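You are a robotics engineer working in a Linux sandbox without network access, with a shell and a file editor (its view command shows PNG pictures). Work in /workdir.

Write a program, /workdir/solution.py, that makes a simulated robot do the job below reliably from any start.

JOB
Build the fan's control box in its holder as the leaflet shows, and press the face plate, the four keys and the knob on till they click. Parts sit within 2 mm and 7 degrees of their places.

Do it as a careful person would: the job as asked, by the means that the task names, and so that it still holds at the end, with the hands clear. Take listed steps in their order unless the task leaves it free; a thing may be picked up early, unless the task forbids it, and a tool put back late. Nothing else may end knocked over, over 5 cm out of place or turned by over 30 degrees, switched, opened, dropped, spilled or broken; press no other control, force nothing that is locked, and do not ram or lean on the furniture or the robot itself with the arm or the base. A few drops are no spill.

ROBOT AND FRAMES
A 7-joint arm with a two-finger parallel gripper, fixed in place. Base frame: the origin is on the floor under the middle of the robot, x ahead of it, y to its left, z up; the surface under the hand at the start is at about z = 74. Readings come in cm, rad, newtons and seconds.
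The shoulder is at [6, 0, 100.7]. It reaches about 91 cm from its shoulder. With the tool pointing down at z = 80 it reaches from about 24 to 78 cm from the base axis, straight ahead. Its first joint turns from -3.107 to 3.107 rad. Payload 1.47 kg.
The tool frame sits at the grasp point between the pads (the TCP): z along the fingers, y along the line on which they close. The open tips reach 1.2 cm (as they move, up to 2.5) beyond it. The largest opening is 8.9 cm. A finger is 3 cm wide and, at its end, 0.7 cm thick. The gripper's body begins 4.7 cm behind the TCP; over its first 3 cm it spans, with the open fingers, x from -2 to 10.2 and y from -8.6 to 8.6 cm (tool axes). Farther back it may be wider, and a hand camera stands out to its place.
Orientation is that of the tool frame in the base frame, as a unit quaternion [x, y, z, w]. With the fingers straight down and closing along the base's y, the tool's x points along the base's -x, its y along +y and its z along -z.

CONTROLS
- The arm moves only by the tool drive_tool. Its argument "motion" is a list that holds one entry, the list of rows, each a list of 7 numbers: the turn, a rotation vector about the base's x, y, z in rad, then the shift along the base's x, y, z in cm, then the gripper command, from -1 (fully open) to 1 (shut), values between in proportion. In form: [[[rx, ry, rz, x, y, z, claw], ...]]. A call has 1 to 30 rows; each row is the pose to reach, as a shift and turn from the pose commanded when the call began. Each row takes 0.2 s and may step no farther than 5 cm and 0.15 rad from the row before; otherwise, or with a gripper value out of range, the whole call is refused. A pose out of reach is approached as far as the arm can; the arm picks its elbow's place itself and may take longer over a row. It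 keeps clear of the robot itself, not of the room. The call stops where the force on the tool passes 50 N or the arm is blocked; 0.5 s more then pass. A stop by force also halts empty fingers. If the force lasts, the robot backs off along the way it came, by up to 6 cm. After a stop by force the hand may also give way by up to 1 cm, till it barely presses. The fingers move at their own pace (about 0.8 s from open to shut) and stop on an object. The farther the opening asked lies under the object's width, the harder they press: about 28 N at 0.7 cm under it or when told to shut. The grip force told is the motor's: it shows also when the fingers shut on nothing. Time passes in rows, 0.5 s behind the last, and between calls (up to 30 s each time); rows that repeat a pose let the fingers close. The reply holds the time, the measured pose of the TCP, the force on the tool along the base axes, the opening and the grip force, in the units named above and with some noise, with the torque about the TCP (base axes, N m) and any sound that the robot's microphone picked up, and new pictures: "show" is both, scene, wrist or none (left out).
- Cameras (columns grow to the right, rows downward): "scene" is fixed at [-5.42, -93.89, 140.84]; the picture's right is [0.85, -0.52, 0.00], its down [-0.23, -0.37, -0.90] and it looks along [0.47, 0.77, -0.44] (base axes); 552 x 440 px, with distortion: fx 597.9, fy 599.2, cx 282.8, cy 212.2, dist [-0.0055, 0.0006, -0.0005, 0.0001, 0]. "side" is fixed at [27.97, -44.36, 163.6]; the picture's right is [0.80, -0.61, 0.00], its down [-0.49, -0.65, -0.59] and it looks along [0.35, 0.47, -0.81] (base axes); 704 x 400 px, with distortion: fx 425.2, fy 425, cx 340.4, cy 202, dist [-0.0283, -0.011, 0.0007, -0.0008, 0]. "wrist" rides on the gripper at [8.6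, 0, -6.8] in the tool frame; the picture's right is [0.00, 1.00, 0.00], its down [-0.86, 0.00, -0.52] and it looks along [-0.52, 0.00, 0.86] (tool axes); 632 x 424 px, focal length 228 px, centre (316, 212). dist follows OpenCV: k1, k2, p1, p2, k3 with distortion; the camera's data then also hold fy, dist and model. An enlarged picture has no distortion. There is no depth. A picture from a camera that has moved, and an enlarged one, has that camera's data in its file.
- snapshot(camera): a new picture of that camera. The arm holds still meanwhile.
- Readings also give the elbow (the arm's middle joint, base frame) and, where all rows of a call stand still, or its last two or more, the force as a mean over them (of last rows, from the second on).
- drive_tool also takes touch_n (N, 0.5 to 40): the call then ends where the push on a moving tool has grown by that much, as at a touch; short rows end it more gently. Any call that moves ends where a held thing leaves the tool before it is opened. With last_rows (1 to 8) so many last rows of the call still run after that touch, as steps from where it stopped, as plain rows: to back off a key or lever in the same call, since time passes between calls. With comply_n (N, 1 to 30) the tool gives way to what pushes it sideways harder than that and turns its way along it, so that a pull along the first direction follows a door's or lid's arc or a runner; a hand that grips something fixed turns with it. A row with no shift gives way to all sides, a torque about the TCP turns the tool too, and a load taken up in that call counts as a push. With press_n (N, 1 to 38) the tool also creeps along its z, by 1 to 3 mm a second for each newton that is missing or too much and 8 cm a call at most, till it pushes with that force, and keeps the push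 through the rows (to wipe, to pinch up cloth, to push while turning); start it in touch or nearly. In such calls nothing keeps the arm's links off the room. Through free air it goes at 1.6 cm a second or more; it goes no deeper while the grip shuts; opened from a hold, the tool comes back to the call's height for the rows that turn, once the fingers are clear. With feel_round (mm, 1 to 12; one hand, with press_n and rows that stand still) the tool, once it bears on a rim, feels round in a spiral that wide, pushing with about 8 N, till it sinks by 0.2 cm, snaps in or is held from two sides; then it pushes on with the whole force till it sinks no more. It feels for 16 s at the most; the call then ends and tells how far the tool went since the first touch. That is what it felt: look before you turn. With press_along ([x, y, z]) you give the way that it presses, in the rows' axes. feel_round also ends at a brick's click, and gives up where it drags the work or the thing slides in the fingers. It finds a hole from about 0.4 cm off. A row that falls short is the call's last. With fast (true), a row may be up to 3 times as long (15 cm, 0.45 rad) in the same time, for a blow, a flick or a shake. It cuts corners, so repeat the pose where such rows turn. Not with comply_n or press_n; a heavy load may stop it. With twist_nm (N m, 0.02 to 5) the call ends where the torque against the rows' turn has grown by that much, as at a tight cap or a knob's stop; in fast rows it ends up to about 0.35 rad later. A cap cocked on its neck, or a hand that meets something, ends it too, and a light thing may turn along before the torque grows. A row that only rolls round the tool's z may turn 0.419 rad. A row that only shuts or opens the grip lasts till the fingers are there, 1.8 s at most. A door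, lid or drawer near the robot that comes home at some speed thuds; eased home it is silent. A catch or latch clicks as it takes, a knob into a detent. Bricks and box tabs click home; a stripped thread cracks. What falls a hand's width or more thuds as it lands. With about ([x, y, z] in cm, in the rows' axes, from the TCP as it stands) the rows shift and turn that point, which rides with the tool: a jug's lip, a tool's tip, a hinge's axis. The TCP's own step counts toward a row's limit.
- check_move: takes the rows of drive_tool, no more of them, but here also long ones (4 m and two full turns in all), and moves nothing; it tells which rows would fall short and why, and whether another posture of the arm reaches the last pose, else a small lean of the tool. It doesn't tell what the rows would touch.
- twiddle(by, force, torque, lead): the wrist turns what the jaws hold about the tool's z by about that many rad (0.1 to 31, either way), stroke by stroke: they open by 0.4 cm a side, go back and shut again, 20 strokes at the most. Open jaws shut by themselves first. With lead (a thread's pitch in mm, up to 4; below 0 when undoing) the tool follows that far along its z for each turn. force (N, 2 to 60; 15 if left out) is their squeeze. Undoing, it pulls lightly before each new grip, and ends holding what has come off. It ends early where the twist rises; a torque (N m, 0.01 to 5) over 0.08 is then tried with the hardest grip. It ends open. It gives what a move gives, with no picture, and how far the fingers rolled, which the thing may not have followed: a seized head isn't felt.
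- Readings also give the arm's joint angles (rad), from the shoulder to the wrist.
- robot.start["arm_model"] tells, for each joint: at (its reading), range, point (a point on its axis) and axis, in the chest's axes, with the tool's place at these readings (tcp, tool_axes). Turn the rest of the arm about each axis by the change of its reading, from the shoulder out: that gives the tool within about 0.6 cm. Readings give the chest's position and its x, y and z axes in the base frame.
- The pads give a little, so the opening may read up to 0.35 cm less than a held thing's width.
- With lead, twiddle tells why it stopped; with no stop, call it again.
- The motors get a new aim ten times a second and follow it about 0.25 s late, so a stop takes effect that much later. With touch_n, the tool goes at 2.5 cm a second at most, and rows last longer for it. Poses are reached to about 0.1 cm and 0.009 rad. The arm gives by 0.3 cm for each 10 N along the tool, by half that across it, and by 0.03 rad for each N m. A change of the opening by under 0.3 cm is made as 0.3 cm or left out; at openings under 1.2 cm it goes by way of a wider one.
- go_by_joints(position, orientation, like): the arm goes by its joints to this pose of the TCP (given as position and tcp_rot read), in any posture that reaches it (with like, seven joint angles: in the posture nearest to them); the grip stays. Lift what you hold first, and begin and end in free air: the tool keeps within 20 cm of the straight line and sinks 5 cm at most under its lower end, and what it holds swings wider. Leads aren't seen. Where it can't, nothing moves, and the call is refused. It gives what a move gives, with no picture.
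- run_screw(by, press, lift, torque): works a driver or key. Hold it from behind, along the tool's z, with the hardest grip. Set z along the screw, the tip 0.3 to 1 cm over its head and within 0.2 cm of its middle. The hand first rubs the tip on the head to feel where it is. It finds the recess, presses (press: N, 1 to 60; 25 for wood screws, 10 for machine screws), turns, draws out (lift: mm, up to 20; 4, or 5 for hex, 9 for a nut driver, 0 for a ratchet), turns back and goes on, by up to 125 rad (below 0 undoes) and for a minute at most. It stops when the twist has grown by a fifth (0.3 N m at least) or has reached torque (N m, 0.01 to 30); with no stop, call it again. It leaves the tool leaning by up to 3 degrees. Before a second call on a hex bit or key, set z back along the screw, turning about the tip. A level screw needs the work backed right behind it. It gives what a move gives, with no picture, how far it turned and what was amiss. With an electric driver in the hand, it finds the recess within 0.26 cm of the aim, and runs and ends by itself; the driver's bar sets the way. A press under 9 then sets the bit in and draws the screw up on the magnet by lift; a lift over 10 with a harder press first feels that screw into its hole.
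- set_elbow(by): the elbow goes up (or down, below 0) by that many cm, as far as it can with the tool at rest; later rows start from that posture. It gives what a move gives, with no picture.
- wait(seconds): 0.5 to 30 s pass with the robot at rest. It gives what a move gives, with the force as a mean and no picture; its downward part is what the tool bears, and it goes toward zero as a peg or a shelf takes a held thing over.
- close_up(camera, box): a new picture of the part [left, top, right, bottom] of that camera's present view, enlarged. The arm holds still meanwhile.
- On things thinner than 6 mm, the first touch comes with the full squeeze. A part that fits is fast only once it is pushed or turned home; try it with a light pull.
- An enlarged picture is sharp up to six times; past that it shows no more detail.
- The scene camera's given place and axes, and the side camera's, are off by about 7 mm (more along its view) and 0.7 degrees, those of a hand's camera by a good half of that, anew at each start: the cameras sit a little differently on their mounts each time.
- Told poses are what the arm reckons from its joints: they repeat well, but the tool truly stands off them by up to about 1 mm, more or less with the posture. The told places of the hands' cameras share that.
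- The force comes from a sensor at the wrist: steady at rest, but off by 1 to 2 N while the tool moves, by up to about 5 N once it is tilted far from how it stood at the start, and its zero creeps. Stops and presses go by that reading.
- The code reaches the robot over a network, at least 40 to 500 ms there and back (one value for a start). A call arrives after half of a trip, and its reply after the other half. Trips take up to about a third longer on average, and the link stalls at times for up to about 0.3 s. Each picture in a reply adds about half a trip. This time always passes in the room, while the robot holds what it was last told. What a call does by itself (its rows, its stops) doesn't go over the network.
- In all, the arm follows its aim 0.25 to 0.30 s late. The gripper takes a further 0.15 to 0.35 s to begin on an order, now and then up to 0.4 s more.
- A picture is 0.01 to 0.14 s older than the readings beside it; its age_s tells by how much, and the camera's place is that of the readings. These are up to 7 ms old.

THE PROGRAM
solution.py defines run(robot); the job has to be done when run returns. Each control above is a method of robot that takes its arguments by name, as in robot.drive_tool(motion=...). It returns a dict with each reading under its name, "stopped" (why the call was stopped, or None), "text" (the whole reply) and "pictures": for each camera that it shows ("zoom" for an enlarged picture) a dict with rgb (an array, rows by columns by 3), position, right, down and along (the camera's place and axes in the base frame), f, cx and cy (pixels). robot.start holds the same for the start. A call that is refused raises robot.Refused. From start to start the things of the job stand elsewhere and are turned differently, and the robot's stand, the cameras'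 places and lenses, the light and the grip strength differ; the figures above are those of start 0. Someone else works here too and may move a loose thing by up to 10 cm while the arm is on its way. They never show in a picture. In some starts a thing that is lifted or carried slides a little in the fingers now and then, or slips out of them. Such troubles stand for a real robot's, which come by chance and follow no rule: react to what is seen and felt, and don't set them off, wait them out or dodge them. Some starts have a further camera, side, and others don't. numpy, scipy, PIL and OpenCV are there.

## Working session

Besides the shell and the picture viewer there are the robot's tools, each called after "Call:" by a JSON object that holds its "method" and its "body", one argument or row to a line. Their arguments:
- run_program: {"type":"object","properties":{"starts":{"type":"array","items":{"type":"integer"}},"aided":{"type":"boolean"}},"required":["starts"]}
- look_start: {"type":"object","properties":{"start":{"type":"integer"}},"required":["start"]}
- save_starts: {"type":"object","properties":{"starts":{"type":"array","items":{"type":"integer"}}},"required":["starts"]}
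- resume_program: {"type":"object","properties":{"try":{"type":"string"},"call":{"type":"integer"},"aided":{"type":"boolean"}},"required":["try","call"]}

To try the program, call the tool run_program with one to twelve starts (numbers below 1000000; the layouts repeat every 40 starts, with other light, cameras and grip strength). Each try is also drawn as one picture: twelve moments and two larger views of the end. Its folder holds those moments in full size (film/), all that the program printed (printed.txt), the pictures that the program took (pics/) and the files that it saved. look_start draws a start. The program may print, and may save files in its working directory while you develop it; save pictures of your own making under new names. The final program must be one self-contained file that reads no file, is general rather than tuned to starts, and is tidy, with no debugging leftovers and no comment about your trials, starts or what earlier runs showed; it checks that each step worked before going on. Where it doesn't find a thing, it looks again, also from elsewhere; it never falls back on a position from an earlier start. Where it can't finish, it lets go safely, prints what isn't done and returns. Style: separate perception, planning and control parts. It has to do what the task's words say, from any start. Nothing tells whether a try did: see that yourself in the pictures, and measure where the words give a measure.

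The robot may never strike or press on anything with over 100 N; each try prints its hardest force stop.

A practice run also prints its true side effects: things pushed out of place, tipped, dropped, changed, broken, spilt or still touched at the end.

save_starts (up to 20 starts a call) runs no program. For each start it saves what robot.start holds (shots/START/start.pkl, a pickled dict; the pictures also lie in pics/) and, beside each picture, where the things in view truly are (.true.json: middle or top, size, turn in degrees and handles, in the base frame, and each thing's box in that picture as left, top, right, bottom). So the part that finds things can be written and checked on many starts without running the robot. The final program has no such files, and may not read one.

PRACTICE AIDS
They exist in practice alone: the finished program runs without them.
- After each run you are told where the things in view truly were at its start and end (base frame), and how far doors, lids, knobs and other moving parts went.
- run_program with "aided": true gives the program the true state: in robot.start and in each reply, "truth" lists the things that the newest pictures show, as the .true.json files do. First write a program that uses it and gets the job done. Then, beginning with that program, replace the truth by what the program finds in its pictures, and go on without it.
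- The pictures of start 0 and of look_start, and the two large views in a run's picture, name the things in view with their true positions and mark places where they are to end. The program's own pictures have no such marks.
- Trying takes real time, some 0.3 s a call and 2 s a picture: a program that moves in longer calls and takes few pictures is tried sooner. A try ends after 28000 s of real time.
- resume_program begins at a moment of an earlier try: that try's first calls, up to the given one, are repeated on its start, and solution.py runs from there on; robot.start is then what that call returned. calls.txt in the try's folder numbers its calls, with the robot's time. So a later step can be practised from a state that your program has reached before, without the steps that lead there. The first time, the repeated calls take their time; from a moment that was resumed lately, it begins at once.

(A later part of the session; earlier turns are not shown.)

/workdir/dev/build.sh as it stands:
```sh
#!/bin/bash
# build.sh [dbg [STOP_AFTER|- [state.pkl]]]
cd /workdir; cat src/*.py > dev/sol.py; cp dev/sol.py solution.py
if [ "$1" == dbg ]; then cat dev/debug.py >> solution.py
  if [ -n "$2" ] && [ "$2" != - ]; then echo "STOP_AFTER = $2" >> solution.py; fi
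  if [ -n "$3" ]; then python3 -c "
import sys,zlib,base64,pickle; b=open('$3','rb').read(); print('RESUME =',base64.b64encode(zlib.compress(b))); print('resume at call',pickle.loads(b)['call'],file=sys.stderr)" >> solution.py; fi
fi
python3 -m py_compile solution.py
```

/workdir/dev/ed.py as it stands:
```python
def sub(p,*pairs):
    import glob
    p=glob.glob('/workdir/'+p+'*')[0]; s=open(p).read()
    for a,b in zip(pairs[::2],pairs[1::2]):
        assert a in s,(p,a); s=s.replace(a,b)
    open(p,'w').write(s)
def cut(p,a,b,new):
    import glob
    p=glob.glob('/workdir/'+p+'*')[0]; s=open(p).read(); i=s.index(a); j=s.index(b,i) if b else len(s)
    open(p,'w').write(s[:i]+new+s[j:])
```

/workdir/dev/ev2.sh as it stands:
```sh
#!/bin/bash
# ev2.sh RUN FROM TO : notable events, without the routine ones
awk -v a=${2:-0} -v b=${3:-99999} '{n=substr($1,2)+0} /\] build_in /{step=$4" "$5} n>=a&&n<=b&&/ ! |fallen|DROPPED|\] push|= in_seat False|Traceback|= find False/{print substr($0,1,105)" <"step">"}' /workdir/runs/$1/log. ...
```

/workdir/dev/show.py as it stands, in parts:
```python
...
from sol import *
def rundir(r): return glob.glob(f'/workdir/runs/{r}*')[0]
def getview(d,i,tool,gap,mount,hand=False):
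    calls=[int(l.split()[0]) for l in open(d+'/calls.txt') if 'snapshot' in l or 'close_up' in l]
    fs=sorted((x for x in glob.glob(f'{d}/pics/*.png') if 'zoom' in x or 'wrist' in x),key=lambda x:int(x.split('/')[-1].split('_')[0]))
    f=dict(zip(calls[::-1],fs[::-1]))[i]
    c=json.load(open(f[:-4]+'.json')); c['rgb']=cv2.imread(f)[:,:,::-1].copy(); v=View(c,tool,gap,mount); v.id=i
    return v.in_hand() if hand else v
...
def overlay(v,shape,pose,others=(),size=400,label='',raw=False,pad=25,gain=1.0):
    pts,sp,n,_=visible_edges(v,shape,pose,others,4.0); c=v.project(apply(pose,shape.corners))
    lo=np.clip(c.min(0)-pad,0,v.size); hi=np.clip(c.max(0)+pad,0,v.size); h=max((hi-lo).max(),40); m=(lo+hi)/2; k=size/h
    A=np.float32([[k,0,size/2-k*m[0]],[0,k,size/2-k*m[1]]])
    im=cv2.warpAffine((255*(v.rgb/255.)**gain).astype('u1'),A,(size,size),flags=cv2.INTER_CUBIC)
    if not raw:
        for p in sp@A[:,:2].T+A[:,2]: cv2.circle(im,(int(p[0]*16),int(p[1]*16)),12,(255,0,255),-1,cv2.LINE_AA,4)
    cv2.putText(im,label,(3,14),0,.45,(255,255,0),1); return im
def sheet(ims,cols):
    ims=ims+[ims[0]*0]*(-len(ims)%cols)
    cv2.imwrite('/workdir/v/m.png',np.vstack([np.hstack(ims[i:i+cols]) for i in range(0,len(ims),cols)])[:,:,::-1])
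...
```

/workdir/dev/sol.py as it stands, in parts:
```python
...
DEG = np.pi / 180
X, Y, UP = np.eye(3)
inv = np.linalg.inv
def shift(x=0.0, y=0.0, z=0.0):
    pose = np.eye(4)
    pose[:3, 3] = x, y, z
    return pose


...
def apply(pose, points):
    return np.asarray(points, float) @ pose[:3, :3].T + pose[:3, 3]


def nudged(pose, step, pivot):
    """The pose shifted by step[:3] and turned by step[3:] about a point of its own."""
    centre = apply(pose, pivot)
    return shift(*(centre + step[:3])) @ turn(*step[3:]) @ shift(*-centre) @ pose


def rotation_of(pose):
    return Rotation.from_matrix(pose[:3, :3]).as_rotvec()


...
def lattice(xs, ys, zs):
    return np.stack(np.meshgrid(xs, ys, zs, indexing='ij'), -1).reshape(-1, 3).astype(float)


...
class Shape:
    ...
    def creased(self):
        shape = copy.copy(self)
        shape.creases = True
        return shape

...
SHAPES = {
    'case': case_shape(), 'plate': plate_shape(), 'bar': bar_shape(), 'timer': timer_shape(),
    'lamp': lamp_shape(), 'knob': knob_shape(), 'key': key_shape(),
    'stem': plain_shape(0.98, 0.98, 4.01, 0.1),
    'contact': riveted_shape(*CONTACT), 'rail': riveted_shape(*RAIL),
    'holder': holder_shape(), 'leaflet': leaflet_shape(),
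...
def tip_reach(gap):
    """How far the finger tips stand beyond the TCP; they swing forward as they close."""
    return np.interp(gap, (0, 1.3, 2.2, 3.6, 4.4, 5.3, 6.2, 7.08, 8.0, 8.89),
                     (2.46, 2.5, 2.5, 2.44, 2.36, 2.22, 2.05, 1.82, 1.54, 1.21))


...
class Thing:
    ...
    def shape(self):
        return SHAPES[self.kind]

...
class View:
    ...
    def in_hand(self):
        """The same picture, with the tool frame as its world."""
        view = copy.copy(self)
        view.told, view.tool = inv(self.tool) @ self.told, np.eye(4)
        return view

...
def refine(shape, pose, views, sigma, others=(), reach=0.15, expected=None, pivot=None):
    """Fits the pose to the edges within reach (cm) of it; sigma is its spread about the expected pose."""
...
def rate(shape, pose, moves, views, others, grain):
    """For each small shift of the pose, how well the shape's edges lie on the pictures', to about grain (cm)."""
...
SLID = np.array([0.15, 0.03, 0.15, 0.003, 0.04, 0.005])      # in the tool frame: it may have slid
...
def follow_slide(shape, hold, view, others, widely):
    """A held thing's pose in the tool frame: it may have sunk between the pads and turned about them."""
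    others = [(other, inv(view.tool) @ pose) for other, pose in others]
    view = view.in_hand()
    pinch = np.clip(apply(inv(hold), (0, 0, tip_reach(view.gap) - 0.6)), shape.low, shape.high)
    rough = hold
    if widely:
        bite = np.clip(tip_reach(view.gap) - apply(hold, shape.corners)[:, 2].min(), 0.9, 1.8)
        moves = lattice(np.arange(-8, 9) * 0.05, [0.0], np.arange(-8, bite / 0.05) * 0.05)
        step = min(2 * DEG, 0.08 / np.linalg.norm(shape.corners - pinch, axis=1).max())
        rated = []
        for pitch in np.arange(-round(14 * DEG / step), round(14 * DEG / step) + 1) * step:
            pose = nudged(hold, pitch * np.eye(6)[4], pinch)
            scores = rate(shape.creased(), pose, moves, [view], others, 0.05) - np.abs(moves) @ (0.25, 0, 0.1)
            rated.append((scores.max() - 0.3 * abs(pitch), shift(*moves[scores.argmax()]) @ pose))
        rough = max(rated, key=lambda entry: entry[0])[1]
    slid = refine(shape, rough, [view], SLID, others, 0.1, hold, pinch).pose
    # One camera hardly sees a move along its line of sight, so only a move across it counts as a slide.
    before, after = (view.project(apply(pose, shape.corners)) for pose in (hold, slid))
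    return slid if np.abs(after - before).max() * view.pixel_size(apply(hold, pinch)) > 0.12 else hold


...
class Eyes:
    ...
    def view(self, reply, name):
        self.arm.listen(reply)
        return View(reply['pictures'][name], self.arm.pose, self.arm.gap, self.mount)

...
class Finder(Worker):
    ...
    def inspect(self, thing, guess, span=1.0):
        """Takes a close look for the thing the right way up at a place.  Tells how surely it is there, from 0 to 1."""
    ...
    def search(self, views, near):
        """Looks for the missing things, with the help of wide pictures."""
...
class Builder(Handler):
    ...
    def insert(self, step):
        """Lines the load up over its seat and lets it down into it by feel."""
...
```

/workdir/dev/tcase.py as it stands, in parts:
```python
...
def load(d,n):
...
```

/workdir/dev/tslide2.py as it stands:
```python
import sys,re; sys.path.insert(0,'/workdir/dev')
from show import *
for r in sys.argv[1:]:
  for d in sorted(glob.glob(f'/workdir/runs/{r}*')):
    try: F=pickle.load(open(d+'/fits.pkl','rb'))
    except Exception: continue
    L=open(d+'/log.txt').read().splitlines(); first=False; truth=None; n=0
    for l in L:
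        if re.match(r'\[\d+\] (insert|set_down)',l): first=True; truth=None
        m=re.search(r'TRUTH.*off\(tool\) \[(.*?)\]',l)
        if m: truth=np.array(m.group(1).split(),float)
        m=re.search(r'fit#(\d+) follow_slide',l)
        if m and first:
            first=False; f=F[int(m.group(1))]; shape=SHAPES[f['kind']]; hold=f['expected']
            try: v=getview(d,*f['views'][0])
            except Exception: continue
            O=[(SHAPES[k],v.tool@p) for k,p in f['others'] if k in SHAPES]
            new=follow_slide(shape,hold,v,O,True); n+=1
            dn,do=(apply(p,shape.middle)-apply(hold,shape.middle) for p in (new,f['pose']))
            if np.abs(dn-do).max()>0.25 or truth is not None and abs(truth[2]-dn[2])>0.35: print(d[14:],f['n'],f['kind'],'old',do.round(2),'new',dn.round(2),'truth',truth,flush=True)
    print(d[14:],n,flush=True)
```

View /workdir/v/m.png

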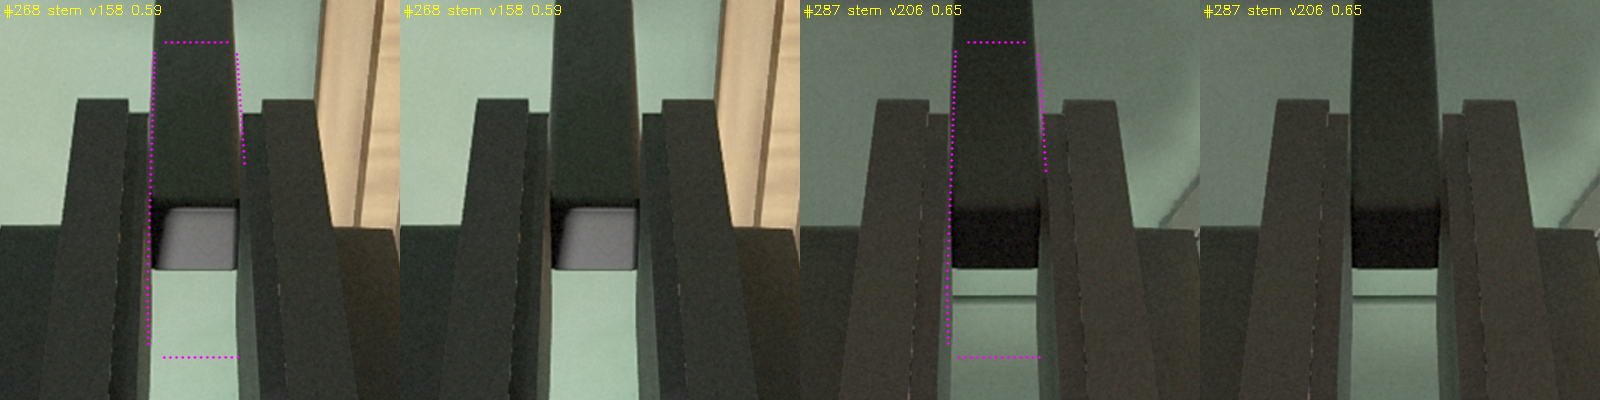

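```bash
cd /workdir; cat > /tmp/e.py <<'E'
import sys; sys.path.insert(0,'/workdir/dev')
from ed import *
cut('src/35', "        bite = np.clip(", "        rough = max(rated", '''        bite = np.clip(tip_reach(view.gap) - apply(hold, shape.corners)[:, 2].min(), 0.9, 1.8)
        moves = lattice(np.arange(-8, 9) * 0.05, [0.0], np.arange(-7, 7) * 0.05)
        step = min(2 * DEG, 0.08 / np.linalg.norm(shape.corners - pinch, axis=1).max())
        pitches, rated = np.arange(-round(14 * DEG / step), round(14 * DEG / step) + 1) * step, []
        for sunk, pitch in product(np.arange(0, bite, 0.7), pitches):
            pose = nudged(hold, np.array([0, 0, sunk, 0, pitch, 0]), pinch)
            scores = rate(shape.creased(), pose, moves, [view], others, 0.05)
            scores -= np.minimum(np.abs(moves + sunk * UP), 0.6) @ (0.25, 0, 0.1)
            rated.append((scores.max() - 0.3 * abs(pitch), shift(*moves[scores.argmax()]) @ pose))
''')
E
python3 /tmp/e.py; dev/build.sh; grep -n "def follow_slide" -A24 src/35*; grep -n "def nudged" -A6 src/10*; time (python3 dev/tslide2.py 037 033 > /tmp/a.txt &  python3 dev/tslide2.py 031 030_start1 > /tmp/b.txt; wait); cat /tmp/a.txt /tmp/b.txt
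```

```text
235:def follow_slide(shape, hold, view, others, widely):
236-    """A held thing's pose in the tool frame: it may have sunk between the pads and turned about them."""
237-    others = [(other, inv(view.tool) @ pose) for other, pose in others]
238-    view = view.in_hand()
239-    pinch = np.clip(apply(inv(hold), (0, 0, tip_reach(view.gap) - 0.6)), shape.low, shape.high)
240-    rough = hold
241-    if widely:
242-        bite = np.clip(tip_reach(view.gap) - apply(hold, shape.corners)[:, 2].min(), 0.9, 1.8)
243-        moves = lattice(np.arange(-8, 9) * 0.05, [0.0], np.arange(-7, 7) * 0.05)
244-        step = min(2 * DEG, 0.08 / np.linalg.norm(shape.corners - pinch, axis=1).max())
245-        pitches, rated = np.arange(-round(14 * DEG / step), round(14 * DEG / step) + 1) * step, []
246-        for sunk, pitch in product(np.arange(0, bite, 0.7), pitches):
247-            pose = nudged(hold, np.array([0, 0, sunk, 0, pitch, 0]), pinch)
248-            scores = rate(shape.creased(), pose, moves, [view], others, 0.05)
249-            scores -= np.minimum(np.abs(moves + sunk * UP), 0.6) @ (0.25, 0, 0.1)
250-            rated.append((scores.max() - 0.3 * abs(pitch), shift(*moves[scores.argmax()]) @ pose))
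251-        rough = max(rated, key=lambda entry: entry[0])[1]
252-    slid = refine(shape, rough, [view], SLID, others, 0.1, hold, pinch).pose
253-    # One camera hardly sees a move along its line of sight, so only a move across it counts as a slide.
254-    before, after = (view.project(apply(pose, shape.corners)) for pose in (hold, slid))
255-    return slid if np.abs(after - before).max() * view.pixel_size(apply(hold, pinch)) > 0.12 else hold
256-
257-
258-def offset_seen(thing, view, others, slack):
259-    """How far to the side of its pose the picture shows the thing, which may be up to slack higher; or None."""
52:def nudged(pose, step, pivot):
53-    """The pose shifted by step[:3] and turned by step[3:] about a point of its own."""
54-    centre = apply(pose, pivot)
55-    return shift(*(centre + step[:3])) @ turn(*step[3:]) @ shift(*-centre) @ pose
56-
57-
58-def rotation_of(pose):
037_start44 22
037_start45 21
037_start46 268 stem old [ 0.01 -0.01  0.03] new [0. 0. 0.] truth [-0.07 -0.09  1.22]
037_start46 287 stem old [ 0.04 -0.01  0.05] new [0. 0. 0.] truth [-0.06 -0.09  1.31]
037_start46 396 rail old [-0.02 -0.04  0.4 ] new [-0.02 -0.04  0.4 ] truth [-0.01  0.01  0.01]
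037_start46 24
037_start47 22
037_start49 254 rail old [0.06 0.01 0.3 ] new [0.06 0.01 0.3 ] truth [ 0.    0.08 -0.15]
037_start49 22
037_start50 378 rail old [-0.07  0.02  0.27] new [-0.07  0.02  0.27] truth [ 0.01 -0.04 -0.4 ]
037_start50 22
033_start41 19
033_start42 13
033_start43 18
033_start48 21
033_start51 22
033_start53 19
031_start14 28
031_start16 29
031_start18 27
031_start7 30
031_start9 1725 rail old [-0.06  0.06  0.13] new [-0.06  0.06  0.13] truth [-0.09 -0.05 -0.37]
031_start9 1744 rail old [ 0.01 -0.    0.09] new [0. 0. 0.] truth [-0.01 -0.07 -0.44]
031_start9 30
030_start15 1028 contact old [ 0.11 -0.05 -0.  ] new [0. 0. 0.] truth [ 0.5   0.   -0.55]
030_start15 31
030_start17 1322 rail old [ 0.07 -0.04  0.22] new [ 0.07 -0.04  0.22] truth [-0.    0.   -0.16]
030_start17 21
030_start18 5315 key old [-0.09 -0.01  0.07] new [0. 0. 0.] truth [-0.36 -0.02  0.42]
030_start18 31
030_start19 1655 rail old [ 0.04 -0.02 -0.13] new [0. 0. 0.] truth [ 0.25 -0.05 -0.36]
030_start19 30
real	1m20.254s
user	2m36.864s
sys	0m0.902s
```

```bash
cd /workdir; cat > /tmp/t.py <<'E'
import sys; sys.path.insert(0,'/workdir/dev')
from show import *
d=rundir('037_start46'); F=pickle.load(open(d+'/fits.pkl','rb')); ims=[]
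for n in (268,287):
    f=F[n]; shape=SHAPES[f['kind']]; hold=f['expected']; v=getview(d,*f['views'][0]).in_hand(); O=[(SHAPES[k],p) for k,p in f['others'] if k in SHAPES]
    print(v.size, tip_reach(v.gap)-apply(hold,shape.corners)[:,2].min())
    for z in np.arange(0,1.6,0.1):
        moves=lattice(np.arange(-8,9)*.05,[0.],[-.05,0,.05]); s=rate(shape.creased(),shift(z=z)@hold,moves,[v],O,.05)
        print(round(z,1),round(s.max(),2),moves[s.argmax()][0].round(2),end=' | ')
    print()
    ims.append(overlay(v,shape.creased(),shift(z=1.22)@hold,O,500,pad=200))
sheet(ims,2)
E
python3 /tmp/t.py
```

```text
[632 424] 1.7188570271759165
0.0 0.61 0.2 | 0.1 0.6 0.15 | 0.2 0.6 0.05 | 0.3 0.57 0.05 | 0.4 0.58 0.4 | 0.5 0.63 0.4 | 0.6 0.67 0.4 | 0.7 0.74 0.35 | 0.8 0.79 0.25 | 0.9 0.8 0.2 | 1.0 0.79 0.1 | 1.1 0.8 0.05 | 1.2 0.8 -0.1 | 1.3 0.79 -0.1 | 1.4 0.78 -0.2 | 1.5 0.77 -0.3 | 
[632 424] 1.7188570271759165
0.0 0.63 0.4 | 0.1 0.62 0.2 | 0.2 0.62 0.2 | 0.3 0.61 0.1 | 0.4 0.59 0.0 | 0.5 0.6 0.4 | 0.6 0.68 0.4 | 0.7 0.75 0.4 | 0.8 0.77 0.35 | 0.9 0.8 0.25 | 1.0 0.79 0.25 | 1.1 0.77 0.1 | 1.2 0.77 0.0 | 1.3 0.77 -0.05 | 1.4 0.73 -0.05 | 1.5 0.71 -0.25 | 
```

View /workdir/v/m.png

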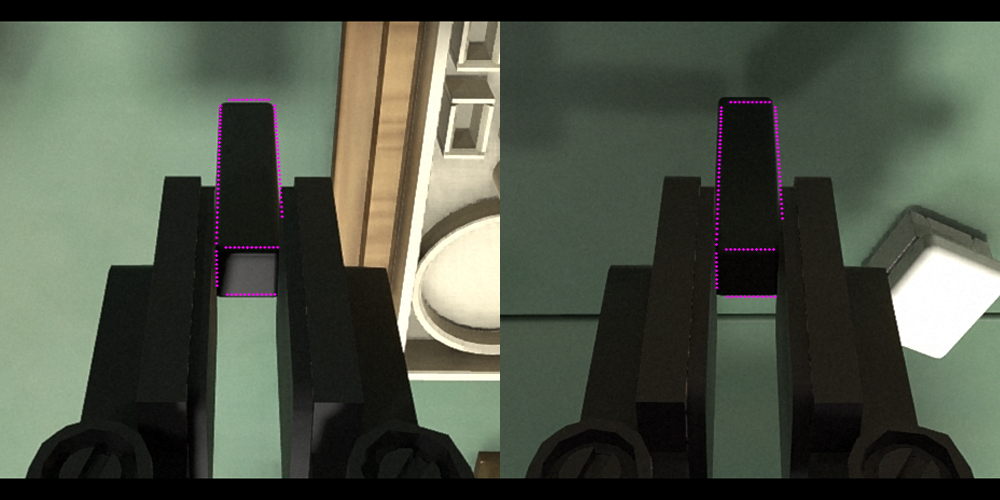

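```bash
cd /workdir; cat > dev/tslide3.py <<'E'
import sys,re,inspect; sys.path.insert(0,'/workdir/dev')
from show import *
import sol
src=inspect.getsource(sol.follow_slide)
variants={}
for name,a in dict(hold='hold',rough='rough',z='shift(z=(apply(rough,pinch)-apply(hold,pinch))[2]) @ hold').items():
    ns=dict(vars(sol)); exec(src.replace('0.1, hold, pinch)',f'0.1, {a}, pinch)'),ns); variants[name]=ns['follow_slide']
out=[]
for r in sys.argv[2:]:
  for d in sorted(glob.glob(f'/workdir/runs/{r}*')):
    try: F=pickle.load(open(d+'/fits.pkl','rb'))
    except Exception: continue
    L=open(d+'/log.txt').read().splitlines(); first=False; truth=None
    for l in L:
        if re.match(r'\[\d+\] (insert|set_down)',l): first=True; truth=None
        m=re.search(r'TRUTH.*off\(tool\) \[(.*?)\]',l)
        if m: truth=np.array(m.group(1).split(),float)
        m=re.search(r'fit#(\d+) follow_slide',l)
        if m and first:
            first=False; f=F[int(m.group(1))]; shape=SHAPES[f['kind']]; hold=f['expected']
            if truth is None: continue
            try: v=getview(d,*f['views'][0])
            except Exception: continue
            O=[(SHAPES[k],v.tool@p) for k,p in f['others'] if k in SHAPES]
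            out.append((d[14:],f['n'],f['kind'],truth,{k:(apply(p:=g(shape,hold,v,O,True),shape.middle)-apply(hold,shape.middle),rotation_of(p@inv(hold))[1]/DEG) for k,g in variants.items()}))
pickle.dump(out,open(sys.argv[1],'wb'))
E
time (python3 dev/tslide3.py /tmp/a.pkl 037 033 029_start1[23] & python3 dev/tslide3.py /tmp/b.pkl 031 030_start1 ; wait); cat > /tmp/t.py <<'E'
import pickle,numpy as np
np.set_printoptions(precision=2,suppress=True,linewidth=200)
R=pickle.load(open('/tmp/a.pkl','rb'))+pickle.load(open('/tmp/b.pkl','rb')); print(len(R))
for k in ('hold','rough','z'):
    e=np.array([r[4][k][0]-r[3] for r in R]); print(k,'rms',np.sqrt((e**2).mean(0)),'n x>.2',(abs(e[:,0])>.2).sum(),'n z>.35',(abs(e[:,2])>.35).sum())
for r in R:
    v=r[4]
    if max(np.abs(v['hold'][0]-v[k][0]).max() for k in v)>0.1: print(*r[:3],'truth',r[3],*[f'{k}{v[k][0][[0,2]]}{v[k][1]:.1f}' for k in v])
E
python3 /tmp/t.py
```

```text
487
hold rms [0.09 0.06 0.14] n x>.2 18 n z>.35 13
rough rms [0.09 0.06 0.13] n x>.2 20 n z>.35 16
z rms [0.09 0.06 0.12] n x>.2 18 n z>.35 15
037_start45 719 rail truth [ 0.22 -0.02 -0.08] hold[0. 0.]-0.0 rough[0.   0.27]-1.8 z[0.01 0.25]-1.5
037_start46 268 stem truth [-0.07 -0.09  1.22] hold[0. 0.]-0.0 rough[-0.02  1.17]-0.2 z[-0.    1.15]-0.4
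037_start46 287 stem truth [-0.06 -0.09  1.31] hold[0. 0.]-0.0 rough[0.  1.3]2.0 z[0.05 1.24]1.4
037_start46 396 rail truth [-0.01  0.01  0.01] hold[-0.02  0.4 ]-3.0 rough[-0.03  0.57]-4.6 z[-0.02  0.45]-3.0
037_start50 378 rail truth [ 0.01 -0.04 -0.4 ] hold[-0.07  0.27]-2.0 rough[-0.06  0.4 ]-1.7 z[-0.06  0.4 ]-1.7
033_start41 252 rail truth [ 0.21 -0.01 -0.29] hold[0.17 0.04]-0.2 rough[0.18 0.17]-1.5 z[0.17 0.04]-0.2
033_start42 248 rail truth [ 0.05 -0.05  0.11] hold[0. 0.]-0.0 rough[0.08 0.22]-1.9 z[0.08 0.26]-2.2
033_start43 253 rail truth [ 0.07  0.07 -0.01] hold[0. 0.]-0.0 rough[-0.01  0.29]-2.7 z[0. 0.]-0.0
033_start53 257 rail truth [ 0.05  0.02 -0.05] hold[0.01 0.29]-2.3 rough[0.03 0.46]-2.0 z[0.03 0.46]-2.0
029_start12 447 stem truth [-0.03  0.02  0.25] hold[0. 0.]0.0 rough[0.04 0.12]0.3 z[0.04 0.12]0.3
029_start12 2124 rail truth [-0.04  0.08 -0.58] hold[0. 0.]-0.0 rough[-0.05 -0.19]0.2 z[-0.05 -0.2 ]0.4
029_start13 2216 key truth [0.19 0.02 0.15] hold[0. 0.]0.0 rough[-0.13  0.14]-6.5 z[0. 0.]0.0
031_start14 421 stem truth [ 0.02 -0.02  0.04] hold[0. 0.]0.0 rough[-0.33  0.14]-6.0 z[0. 0.]0.0
031_start16 1380 rail truth [0.09 0.01 0.12] hold[ 0.07 -0.07]-2.1 rough[ 0.21 -0.26]-1.5 z[ 0.1  -0.24]-3.0
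031_start7 281 stem truth [ 0.04 -0.09  0.1 ] hold[0. 0.]-0.0 rough[-0.06  0.18]-0.5 z[-0.06  0.18]-0.5
031_start9 1725 rail truth [-0.09 -0.05 -0.37] hold[-0.06  0.13]-1.2 rough[-0.07  0.26]-3.3 z[-0.06  0.13]-1.2
030_start17 1322 rail truth [-0.    0.   -0.16] hold[0.07 0.22]-1.4 rough[0.09 0.4 ]-3.3 z[0.06 0.22]-1.2
030_start18 873 contact truth [ 0.1  -0.02  0.08] hold[0. 0.]-0.0 rough[-0.    0.17]-2.4 z[0.03 0.14]-0.9
030_start18 1434 rail truth [ 0.07 -0.03  0.04] hold[0. 0.]0.0 rough[0.03 0.3 ]-2.1 z[0.03 0.19]-0.5
030_start19 408 contact truth [ 0.05  0.05 -0.03] hold[0. 0.]-0.0 rough[0.07 0.31]12.5 z[0. 0.]-0.0
real	4m4.861s
user	7m23.534s
sys	0m0.991s
```

```bash
cd /workdir; cat > /tmp/e.py <<'E'
import sys; sys.path.insert(0,'/workdir/dev')
from ed import *
sub('src/35', '''    slid = refine(shape, rough, [view], SLID, others, 0.1, hold, pinch).pose
''', '''    sunk = apply(rough, pinch)[2] - apply(hold, pinch)[2]
    slid = refine(shape, rough, [view], SLID, others, 0.1, shift(z=sunk) @ hold if sunk > 0.45 else hold, pinch).pose
''')
E
python3 /tmp/e.py; dev/build.sh; python3 dev/tslide2.py 037_start4; dev/build.sh dbg; awk 'length>120' dev/sol.py
```

```text
037_start44 22
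037_start45 21
037_start46 268 stem old [ 0.01 -0.01  0.03] new [-0.   -0.02  1.15] truth [-0.07 -0.09  1.22]
037_start46 287 stem old [ 0.04 -0.01  0.05] new [ 0.05 -0.02  1.24] truth [-0.06 -0.09  1.31]
037_start46 396 rail old [-0.02 -0.04  0.4 ] new [-0.02 -0.04  0.4 ] truth [-0.01  0.01  0.01]
037_start46 24
037_start47 22
037_start49 254 rail old [0.06 0.01 0.3 ] new [0.06 0.01 0.3 ] truth [ 0.    0.08 -0.15]
037_start49 22
```

Call:
{"method": "run_program", "body": {
  "starts": [52,54,55,56,57,58],
  "aided": true
}}

```text
start 52: the program ran to its end; ended at 1633 s after 742 calls; force stops 0; side effects: none; picture: runs/038_start52/film.png
truly, at the start (base frame, cm): cream switch case middle [34.6, 48.5, 74.8], turned 133.0 degrees; black key stem middle [61.4, 11.1, 76.0], turned -37.0 degrees; black key stem middle [45.5, 19.3, 76.0], turned 122.0 degrees; black key stem middle [47.2, 3.9, 76.0], turned 135.0 degrees; black key stem middle [47.5, 13.3, 76.0], turned 165.0 degrees; orange pilot lamp middle [43.2, -13.4, 75.7], turned -175.0 degrees; steel latch bar middle [72.6, 20.9, 74.2], turned -86.0 degrees; copper speed contact middle [58.5, 6.0, 75.5], turned -90.0 degrees; copper speed contact middle [58.5, 3.0, 75.5], turned -90.0 degrees; copper speed contact middle [58.5, 0.0, 75.5], turned -90.0 degrees; brass contact rail middle [58.5, -7.3, 75.5], turned -90.0 degrees; clockwork timer middle [70.7, 30.3, 76.1], turned -3.0 degrees; grey face plate middle [62.3, 58.6, 74.8], turned 77.0 degrees; red push key middle [62.5, -15.3, 74.7], turned -149.0 degrees; white push key middle [64.8, 3.4, 74.7], turned 2.0 degrees; yellow push key middle [40.5, -4.7, 74.7], turned -15.0 degrees
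truly, at the end (base frame, cm): cream switch case middle [56.0, 23.0, 75.8], turned -90.0 degrees; black key stem middle [56.1, 27.2, 77.4], turned 0.0 degrees; black key stem middle [56.0, 24.8, 77.4], turned -180.0 degrees; black key stem middle [56.0, 22.4, 77.4], turned -180.0 degrees; black key stem middle [56.0, 29.6, 77.4], turned -90.0 degrees; orange pilot lamp middle [56.1, 20.5, 77.1], turned -79.0 degrees; steel latch bar middle [56.0, 26.0, 76.8], turned -90.0 degrees; copper speed contact middle [54.2, 27.2, 76.5], turned -89.0 degrees; copper speed contact middle [54.3, 22.4, 76.5], turned -90.0 degrees; copper speed contact middle [54.2, 24.8, 76.5], turned -90.0 degrees; brass contact rail middle [57.8, 26.0, 76.5], turned 90.0 degrees; clockwork timer middle [56.1, 17.2, 77.4], turned 50.0 degrees; grey face plate middle [56.0, 23.0, 77.5], turned -90.0 degrees; red push key middle [56.0, 29.6, 79.4], turned -90.0 degrees; white push key middle [56.0, 27.2, 79.5], turned 90.0 degrees; yellow push key middle [56.0, 24.8, 79.4], turned 90.0 degrees

start 54: the program ran to its end; ended at 1112 s after 615 calls; force stops 0; side effects: none; picture: runs/038_start54/film.png
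truly, at the start (base frame, cm): cream switch case middle [46.2, 5.1, 74.8], turned -121.0 degrees; black key stem middle [89.1, -17.1, 76.0], turned 63.0 degrees; black key stem middle [80.9, -0.3, 76.0], turned -17.0 degrees; black key stem middle [57.4, -22.1, 76.0], turned -59.0 degrees; black key stem middle [58.4, 12.3, 76.0], turned -55.0 degrees; orange pilot lamp middle [70.6, -19.5, 75.7], turned 117.0 degrees; steel latch bar middle [74.5, 6.5, 74.2], turned -104.0 degrees; copper speed contact middle [68.5, -9.0, 75.5], turned -90.0 degrees; copper speed contact middle [68.5, -12.0, 75.5], turned -90.0 degrees; copper speed contact middle [68.5, -15.0, 75.5], turned -90.0 degrees; brass contact rail middle [68.5, -22.3, 75.5], turned -90.0 degrees; clockwork timer middle [58.3, 6.8, 76.1], turned -58.0 degrees; grey face plate middle [70.9, 30.1, 74.8], turned -33.0 degrees; red push key middle [53.7, -36.7, 74.7], turned 51.0 degrees; white push key middle [73.9, -10.7, 74.7], turned -115.0 degrees; yellow push key middle [83.6, -19.7, 74.7], turned -106.0 degrees
truly, at the end (base frame, cm): cream switch case middle [66.1, 8.0, 75.8], turned -90.0 degrees; black key stem middle [66.1, 14.5, 77.4], turned -179.0 degrees; black key stem middle [66.1, 12.2, 77.4], turned 90.0 degrees; black key stem middle [66.0, 7.4, 77.4], turned 90.0 degrees; black key stem middle [66.1, 9.7, 77.4], turned 0.0 degrees; orange pilot lamp middle [66.0, 5.5, 77.1], turned -134.0 degrees; steel latch bar middle [66.0, 11.0, 76.8], turned -91.0 degrees; copper speed contact middle [64.2, 7.4, 76.5], turned -90.0 degrees; copper speed contact middle [64.2, 9.8, 76.5], turned -90.0 degrees; copper speed contact middle [64.3, 12.1, 76.5], turned -90.0 degrees; brass contact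 rail middle [67.9, 11.0, 76.5], turned -90.0 degrees; clockwork timer middle [66.1, 2.1, 77.4], turned 18.0 degrees; grey face plate middle [66.1, 8.0, 77.5], turned -90.0 degrees; red push key middle [66.0, 14.6, 79.4], turned 90.0 degrees; white push key middle [66.0, 12.2, 79.4], turned -90.0 degrees; yellow push key middle [66.1, 9.8, 79.4], turned 90.0 degrees

start 55: the program ran to its end; ended at 1159 s after 614 calls; force stops 0; side effects: none; picture: runs/038_start55/film.png
truly, at the start (base frame, cm): cream switch case middle [34.5, 28.1, 74.8], turned 64.0 degrees; black key stem middle [53.2, -19.0, 76.0], turned 175.0 degrees; black key stem middle [67.3, -0.7, 76.0], turned 93.0 degrees; black key stem middle [66.8, 9.8, 76.0], turned 95.0 degrees; black key stem middle [39.2, 4.8, 76.0], turned 38.0 degrees; orange pilot lamp middle [43.8, 21.8, 75.7], turned -161.0 degrees; steel latch bar middle [66.9, 20.6, 74.8], turned -83.0 degrees; copper speed contact middle [58.5, 6.0, 75.5], turned -90.0 degrees; copper speed contact middle [58.5, 3.0, 75.5], turned -90.0 degrees; copper speed contact middle [58.5, 0.0, 75.5], turned -90.0 degrees; brass contact rail middle [58.5, -7.3, 75.5], turned -90.0 degrees; clockwork timer middle [72.6, 42.3, 76.1], turned -165.0 degrees; grey face plate middle [52.5, 49.5, 74.8], turned -121.0 degrees; red push key middle [45.3, 17.9, 74.7], turned -94.0 degrees; white push key middle [78.4, -5.0, 74.7], turned 58.0 degrees; yellow push key middle [54.8, 9.0, 74.7], turned -163.0 degrees
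truly, at the end (base frame, cm): cream switch case middle [56.1, 23.0, 75.8], turned -90.0 degrees; black key stem middle [56.1, 27.2, 77.4], turned -179.0 degrees; black key stem middle [56.1, 29.6, 77.4], turned -180.0 degrees; black key stem middle [56.1, 22.4, 77.4], turned 90.0 degrees; orange pilot lamp middle [56.1, 20.5, 77.1], turned -108.0 degrees; steel latch bar middle [56.1, 26.0, 76.8], turned -89.0 degrees; copper speed contact middle [54.3, 22.5, 76.5], turned -90.0 degrees; copper speed contact middle [54.3, 24.9, 76.5], turned -90.0 degrees; copper speed contact middle [54.3, 27.3, 76.5], turned -90.0 degrees; brass contact rail middle [57.9, 26.0, 76.5], turned 90.0 degrees; clockwork timer middle [56.1, 17.2, 77.4], turned -91.0 degrees; grey face plate middle [56.1, 23.0, 77.5], turned -90.0 degrees; red push key middle [56.1, 29.6, 79.4], turned -90.0 degrees; white push key middle [56.1, 27.2, 79.4], turned -90.0 degrees; yellow push key middle [56.1, 24.8, 79.4], turned 90.0 degrees; blue push key middle [56.1, 22.5, 79.5], turned -90.0 degrees

start 56: the program ran to its end; ended at 1102 s after 637 calls; force stops 0; side effects: none; picture: runs/038_start56/film.png
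truly, at the start (base frame, cm): cream switch case middle [42.9, 43.4, 74.8], turned -63.0 degrees; black key stem middle [74.8, 27.6, 76.0], turned 158.0 degrees; black key stem middle [51.4, 15.2, 76.0], turned -130.0 degrees; black key stem middle [44.2, 21.7, 76.0], turned -102.0 degrees; black key stem middle [73.4, -14.2, 76.0], turned 1.0 degrees; orange pilot lamp middle [66.9, -20.5, 75.7], turned 121.0 degrees; steel latch bar middle [68.6, 7.7, 74.2], turned -90.0 degrees; copper speed contact middle [63.5, 1.0, 75.5], turned -90.0 degrees; copper speed contact middle [63.5, -2.0, 75.5], turned -90.0 degrees; copper speed contact middle [63.5, -5.0, 75.5], turned -90.0 degrees; brass contact rail middle [63.5, -12.3, 75.5], turned -90.0 degrees; clockwork timer middle [60.0, 33.7, 76.1], turned -39.0 degrees; grey face plate middle [61.2, 48.9, 74.8], turned 82.0 degrees; red push key middle [75.5, 7.0, 74.7], turned 126.0 degrees; white push key middle [49.7, 11.2, 74.7], turned 140.0 degrees; yellow push key middle [70.3, -8.7, 74.7], turned -12.0 degrees
truly, at the end (base frame, cm): cream switch case middle [61.1, 18.1, 75.8], turned -90.0 degrees; black key stem middle [61.1, 24.6, 77.4], turned -90.0 degrees; black key stem middle [61.1, 19.9, 77.4], turned -90.0 degrees; black key stem middle [61.1, 17.4, 77.4], turned 1.0 degrees; black key stem middle [61.1, 22.3, 77.4], turned 90.0 degrees; orange pilot lamp middle [61.1, 15.5, 77.1], turned -131.0 degrees; steel latch bar middle [61.0, 21.1, 76.8], turned -90.0 degrees; brass contact rail middle [62.9, 21.0, 76.5], turned 90.0 degrees; clockwork timer middle [61.1, 12.3, 77.4], turned 18.0 degrees; grey face plate middle [61.1, 18.1, 77.5], turned -90.0 degrees; red push key middle [61.0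, 24.7, 79.4], turned 91.0 degrees; white push key middle [61.0, 22.3, 79.4], turned -90.0 degrees; yellow push key middle [61.1, 19.9, 79.5], turned 90.0 degrees; blue push key middle [61.1, 17.5, 79.4], turned 90.0 degrees; fluted timer knob middle [61.1, 12.3, 79.2], turned -165.0 degrees

start 57: the program ran to its end; ended at 1002 s after 537 calls; force stops 0; side effects: none; picture: runs/038_start57/film.png
truly, at the start (base frame, cm): cream switch case middle [33.2, 25.2, 74.8], turned -140.0 degrees; black key stem middle [48.2, 17.1, 76.0], turned -120.0 degrees; black key stem middle [54.4, -20.5, 76.0], turned 107.0 degrees; black key stem middle [55.7, -10.6, 76.0], turned 65.0 degrees; black key stem middle [36.0, -11.0, 76.0], turned -2.0 degrees; orange pilot lamp middle [63.8, -29.0, 75.7], turned -110.0 degrees; steel latch bar middle [73.8, 1.7, 74.2], turned -88.0 degrees; copper speed contact middle [58.5, -9.0, 75.5], turned -90.0 degrees; copper speed contact middle [58.5, -12.0, 75.5], turned -90.0 degrees; copper speed contact middle [58.5, -15.0, 75.5], turned -90.0 degrees; brass contact rail middle [58.5, -22.3, 75.5], turned -90.0 degrees; clockwork timer middle [58.5, 41.1, 76.1], turned -111.0 degrees; grey face plate middle [56.1, 29.0, 74.8], turned 157.0 degrees; red push key middle [43.5, -23.7, 74.7], turned 159.0 degrees; white push key middle [65.3, -18.5, 74.7], turned -102.0 degrees; yellow push key middle [67.6, -26.8, 74.7], turned 73.0 degrees
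truly, at the end (base frame, cm): cream switch case middle [56.1, 8.0, 75.8], turned -90.0 degrees; black key stem middle [56.1, 12.2, 77.4], turned -91.0 degrees; black key stem middle [56.1, 14.7, 77.4], turned 179.0 degrees; black key stem middle [56.1, 7.5, 77.4], turned 89.0 degrees; black key stem middle [56.1, 9.9, 77.4], turned 89.0 degrees; orange pilot lamp middle [56.1, 5.6, 77.1], turned 9.0 degrees; steel latch bar middle [56.1, 11.1, 76.8], turned 89.0 degrees; copper speed contact middle [54.2, 7.4, 76.5], turned -90.0 degrees; copper speed contact middle [54.2, 9.9, 76.5], turned -90.0 degrees; copper speed contact middle [54.3, 12.2, 76.5], turned -92.0 degrees; brass contact rail middle [57.9, 11.1, 76.5], turned 90.0 degrees; clockwork timer middle [56.1, 2.2, 77.4], turned -52.0 degrees; grey face plate middle [56.1, 8.0, 77.5], turned -90.0 degrees; red push key middle [56.1, 14.7, 79.5], turned -90.0 degrees; white push key middle [56.0, 12.2, 79.4], turned 90.0 degrees; yellow push key middle [56.1, 9.8, 79.4], turned -90.0 degrees

start 58: the program ran to its end; ended at 1488 s after 696 calls; force stops 0; side effects: none; picture: runs/038_start58/film.png
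truly, at the start (base frame, cm): cream switch case middle [43.1, 19.0, 74.8], turned -38.0 degrees; black key stem middle [73.4, -17.2, 76.0], turned 87.0 degrees; black key stem middle [78.9, -28.3, 76.0], turned -46.0 degrees; black key stem middle [76.7, -16.7, 76.0], turned 172.0 degrees; black key stem middle [48.2, -0.9, 76.0], turned -91.0 degrees; orange pilot lamp middle [43.9, -4.6, 75.7], turned 79.0 degrees; steel latch bar middle [68.6, -8.3, 74.2], turned -90.0 degrees; copper speed contact middle [63.5, -14.0, 75.5], turned -90.0 degrees; copper speed contact middle [63.5, -17.0, 75.5], turned -90.0 degrees; copper speed contact middle [63.5, -20.0, 75.5], turned -90.0 degrees; brass contact rail middle [63.5, -27.3, 75.5], turned -90.0 degrees; clockwork timer middle [79.3, -10.1, 76.1], turned -93.0 degrees; grey face plate middle [69.1, 36.1, 74.8], turned -119.0 degrees; red push key middle [62.6, -40.8, 74.7], turned -49.0 degrees; white push key middle [52.5, 2.6, 74.7], turned 140.0 degrees; yellow push key middle [40.0, -33.8, 74.7], turned -44.0 degrees
truly, at the end (base frame, cm): cream switch case middle [61.1, 3.0, 75.8], turned -90.0 degrees; black key stem middle [61.1, 4.8, 77.4], turned -180.0 degrees; black key stem middle [61.1, 9.6, 77.4], turned 90.0 degrees; black key stem middle [61.1, 7.2, 77.4], turned -90.0 degrees; black key stem middle [61.0, 2.4, 77.4], turned 0.0 degrees; orange pilot lamp middle [61.1, 0.5, 77.1], turned -179.0 degrees; steel latch bar middle [61.0, 6.0, 76.8], turned -90.0 degrees; copper speed contact middle [59.3, 2.4, 76.5], turned -90.0 degrees; copper speed contact middle [59.3, 4.8, 76.5], turned -90.0 degrees; copper speed contact middle [59.3, 7.2, 76.5], turned -90.0 degrees; brass contact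 rail middle [62.9, 6.0, 76.5], turned 90.0 degrees; clockwork timer middle [61.1, -2.8, 77.4], turned 6.0 degrees; grey face plate middle [61.1, 3.0, 77.5], turned -90.0 degrees; red push key middle [61.0, 9.6, 79.4], turned -90.0 degrees; white push key middle [61.0, 7.2, 79.4], turned -90.0 degrees; yellow push key middle [61.1, 4.8, 79.4], turned 90.0 degrees
```

```bash
cd /workdir; for s in 52 54 55 56 57 58; do echo "== $s"; dev/ev2.sh 038_start$s 0 9999 | cut -c1-170 | tail -22; done
```

```text
== 52
[202] ! insert Slipped it slipped out of the fingers <bar x-3.0>
[209] = find False <bar x-3.0>
[215] #243 bar c[70.1 21.5 75. ] up[ 0. 1. -0.] s0.34 true[ 0.6 -0. -0.8] tilt 0 <bar x-3.0>
[221] #291 bar c[70.7 21.5 74.3] up[ 0. -0. 1.] s0.79 true[ 0. -0. -0.1] tilt 0 <bar x-3.0>
[259] ! insert Slipped it slipped out of the fingers <contact x0.6>
[266] = find False <contact x0.6>
[272] #399 contact c[48. 24.3 75.2] up[-0. 0. -1.] s0.73 true[-0.1 -0. 0. ] tilt 180 <contact x0.6>
[351] #514 contact c[46.8 25.4 74.6] up[1. 0. 0.] s0.70 true[-0.1 0. 0. ] tilt 90 <contact x-4.2>
[385] #613 contact c[46.7 25.4 75.2] up[-0. -0. 1.] s0.90 true[-0. -0. -0.1] tilt 0 <contact x-4.2>
[518] ! set_down Slipped it slipped out of the fingers <plate x0.0>
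[525] = find False <plate x0.0>
[531] #791 plate c[57.5 54.2 74.9] up[-0. 0. 1.] s0.90 true[-0.1 0.1 -0.1] tilt 0 <plate x0.0>
== 54
[50] #199 timer c[58.3 6.8 76.1] up[-0. 0. 1.] s0.69 true[-0. -0. 0.] tilt 0 <>
== 55
== 56
[343] ! pick Setback the timer is not where it was <timer x5.8>
[350] = find False <timer x5.8>
[360] #376 timer c[67.4 34.2 76. ] up[-0. -0. 1.] s0.75 true[ 0.1 -0.1 0.1] tilt 0 <timer x5.8>
== 57
== 58
[550] ! insert Slipped it slipped out of the fingers <key x-6.6>
[557] = find False <key x-6.6>
[565] #450 red key c[ 71.9 -15.7 75. ] up[-1. -0. -0.] s0.85 true[ 0. 0.1 -0. ] tilt 90 <key x-6.6>
[589] #557 red key c[ 51.2 -16.5 75. ] up[-1. -0. 0.] s0.87 true[-0. -0. -0.] tilt 90 <key x-6.6>
```

```bash
cd /workdir; rm -rf dev/src_v7; cp -r src dev/src_v7; dev/build.sh; sed -n 1,60p solution.py; sed -n 420,495p src/40_planning.py; sed -n 256,295p src/35_recognising.py; grep -n -i "truth\|debug\|start [0-9]\|trial\|TODO\|open(" solution.py
```

```text
"""Builds the fan control box in its holder, in the order of the leaflet.

The file has five parts: geometry and part models, perception, planning, control, and the job.
Lengths are in cm, angles in rad, poses are 4 x 4 matrices.  A part's own frame has its origin in
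the middle of its underside, z up and x along its length (in the box: towards the timer).
"""
import copy
from contextlib import suppress
from dataclasses import dataclass, replace
from functools import lru_cache
from itertools import islice, product

import cv2
import numpy as np
from scipy.spatial.transform import Rotation

# ======================================================================================
# Geometry and part models
# ======================================================================================

DEG = np.pi / 180
X, Y, UP = np.eye(3)
inv = np.linalg.inv


def shift(x=0.0, y=0.0, z=0.0):
    pose = np.eye(4)
    pose[:3, 3] = x, y, z
    return pose


def turn(x=0.0, y=0.0, z=0.0):
    """The pose of a rotation vector."""
    pose = np.eye(4)
    pose[:3, :3] = cv2.Rodrigues(np.array([x, y, z], float))[0]
    return pose


def spun(pose, yaw, pivot):
    """The pose turned about the vertical through a point of its own."""
    return nudged(pose, np.array([0, 0, 0, 0, 0, yaw]), pivot)


def place(x, y, z, yaw):
    return shift(x, y, z) @ turn(z=yaw)


def apply(pose, points):
    return np.asarray(points, float) @ pose[:3, :3].T + pose[:3, 3]


def nudged(pose, step, pivot):
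    """The pose shifted by step[:3] and turned by step[3:] about a point of its own."""
    centre = apply(pose, pivot)
    return shift(*(centre + step[:3])) @ turn(*step[3:]) @ shift(*-centre) @ pose


def rotation_of(pose):
    return Rotation.from_matrix(pose[:3, :3]).as_rotvec()

        if approachable(pose) and not thing.eludes(pose):
            grasp.opening, room = widest_opening(scene, thing, pose, grasp.width)
            hand = apply(grasp.tool, hand_shape(round(grasp.opening, 1)).body)
            if room > 0.1 and thing.shape.distance(hand).min() > 0:
                if room > 0.3 and scene.clear_sight(pose, thing):
                    return grasp
                tight = tight or grasp
    return tight


def plan_set_down(scene, thing, hold, grasp, near):
    """Poses for a thing held so on free table, well within reach and nearest to a point first."""
    spots = [SHOULDER[:2] + radius * np.array([np.cos(angle), np.sin(angle)])
             for radius in range(39, 64, 3) for angle in np.arange(-36, 50, 4) * DEG]
    spots = [spot for spot in spots if all(level_distance(spot, other) > 5 for other in scene.shunned)]
    outline = thing.shape.skin(1.0)
    for spot in sorted(spots, key=lambda spot: level_distance(spot, near)):
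        poses = [thing.shape.laid(grasp.up, spot, scene.table_z, yaw) for yaw in np.arange(12) * 30 * DEG]
        for pose in sorted(poses, key=lambda pose: wrist_twist(pose @ inv(hold)))[:7]:
            around = np.concatenate([apply(pose, outline) + (x, y, 0) for x in (-2, 2) for y in (-2, 2)])
            tool = shift(z=0.3) @ pose @ inv(hold)
            if (scene.top[Survey.cells(around)].all() and scene.clearance(around, thing) > 1.0
                    and approachable(tool) and scene.hand_room(tool, grasp.opening, thing) > 1.0):
                yield pose


def push_ways(scene, thing):
    """Directions and lengths of pushes that leave a part freer or better within reach, best first."""
    outline = apply(thing.pose, thing.shape.skin(0.6)) + 0.15 * UP

    def ease(by):
        dropped = outline + by - (outline[:, 2].min() - scene.table_z) * UP
        distance = level_distance(thing.centre + by, SHOULDER)
        return min(scene.clearance(dropped, thing), 1.8) - 0.25 * max(distance - 68.5, 38 - distance, 0)

    side = thing.pose[:3, np.argmax(thing.shape.size * (np.abs(thing.pose[2, :3]) < 0.7))]
    now, snug, rated = ease(0), min(scene.clearance(outline, thing), 0.2) - 0.12, []
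    for angle in np.arange(0, 360, 90 if thing.radius > 3 else 45) * DEG:
        way = turn(z=np.arctan2(side[1], side[0]) + angle)[:3, 0]
        gains = [(0.0, 0)]
        for length in np.arange(1, 22):
            moved = outline + length * way
            if scene.clearance(moved, thing) < snug or not scene.top[Survey.cells(moved)].all():
                break
            gains.append((ease(length * way) - now - 0.035 * length, length))
        rated.append((*max(gains), way))
    return [(way, length) for gain, length, way in sorted(rated, key=lambda entry: -entry[0]) if gain > 0.15]


def plan_push(scene, thing):
    """For a part that can't be grasped: an opening, and the two ends of a stroke that pushes it elsewhere; or None."""
    outline = apply(thing.pose, thing.shape.skin(0.4))
    tilt, top = np.cross(outward(thing.centre), UP), outline[:, 2].max()
    for way, length in push_ways(scene, thing):
        across = np.cross(UP, way)
        wide = np.ptp(outline @ across)
        asides = [aside for aside in (0, 1, -1, 2, -2, 3, -3) if abs(aside) < wide / 2 + 0.9]
        lifts = [lift for lift in (0.12, 0.5, 0.9, 1.3, 1.8, 2.3, 2.8) if scene.table_z + lift < top - 0.2]
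        for aside, lean, twist, lift in product(asides, (0, 15, 25, 35, 45), (90, -90, 0, 180), lifts):
            gap = 4.4 if wide > 8 and twist in (0, 180) else 0.0
            pose = turn(*(lean * DEG * tilt)) @ turn(z=np.arctan2(way[1], way[0]) + twist * DEG) @ TOOL_DOWN
            points = apply(pose, hand_shape(gap).body)
            height = scene.table_z + lift - points[:, 2].min()
            front = (points[points[:, 2] + height < top + 0.2] @ way).max()
            behind = (outline @ way).min() - front - 0.4
            start = shift(*((thing.centre @ across + aside) * across + behind * way + height * UP)) @ pose
            stroke = between(start, shift(*((length + 0.4) * way)) @ start, 1.5)
            if approachable(start) and reachable(stroke[-1]):
                if all(scene.hand_room(at, gap, thing) > 0.1 for at in [start, *stroke]):
                    return gap, start, stroke[-1]
    return None
    return slid if np.abs(after - before).max() * view.pixel_size(apply(hold, pinch)) > 0.12 else hold


def offset_seen(thing, view, others, slack):
    """How far to the side of its pose the picture shows the thing, which may be up to slack higher; or None."""
    line = np.arange(-17, 18) * 0.04
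    moves = lattice(line, line, np.arange(0, slack + 0.05, 0.1))
    scores = rate(thing.shape.creased(), thing.pose, moves, [view], others, 0.04)
    best = moves[(scores - 0.15 * np.linalg.norm(moves[:, :2], axis=1)).argmax()]
    fit = refine(thing.shape, shift(*best) @ thing.pose, [view], LEVEL, others, 0.1)
    return best[:2] if fit.support > 0.4 else None


class Eyes:
    """Takes the wrist camera's pictures."""

    def __init__(self, robot, arm):
        self.robot, self.arm = robot, arm
        self.mount = np.eye(4)
        self.frame = self.view(robot.start, 'wrist').in_hand()

    def view(self, reply, name):
        self.arm.listen(reply)
        return View(reply['pictures'][name], self.arm.pose, self.arm.gap, self.mount)

    def wide(self):
        return self.view(self.robot.snapshot(camera='wrist'), 'wrist')

    def zoom(self, points, margin=0.5):
        """An enlarged picture that holds the points and margin (cm) round them."""
        local = apply(inv(self.arm.pose @ self.frame.told @ self.mount), points)
        spots, size = self.frame.pixels(local), self.frame.size
        border = margin * self.frame.f / max(local[:, 2].min(), 5)
        low, high = np.clip(spots.min(0) - border, 0, size), np.clip(spots.max(0) + border, 0, size)
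        half = size / 2 * np.clip(((high - low) / size).max(), 1 / 6, 0.9)
        middle = np.clip((low + high) / 2, half, size - half)
        box = [int(round(value)) for value in (*(middle - half), *(middle + half))]
        return self.view(self.robot.close_up(camera='wrist', box=box), 'zoom')
```

```bash
cd /workdir; md5sum solution.py; cp solution.py dev/final_a.py
```

```text
a7bc9e49098188724ff01d846f0eac4a  solution.py
```

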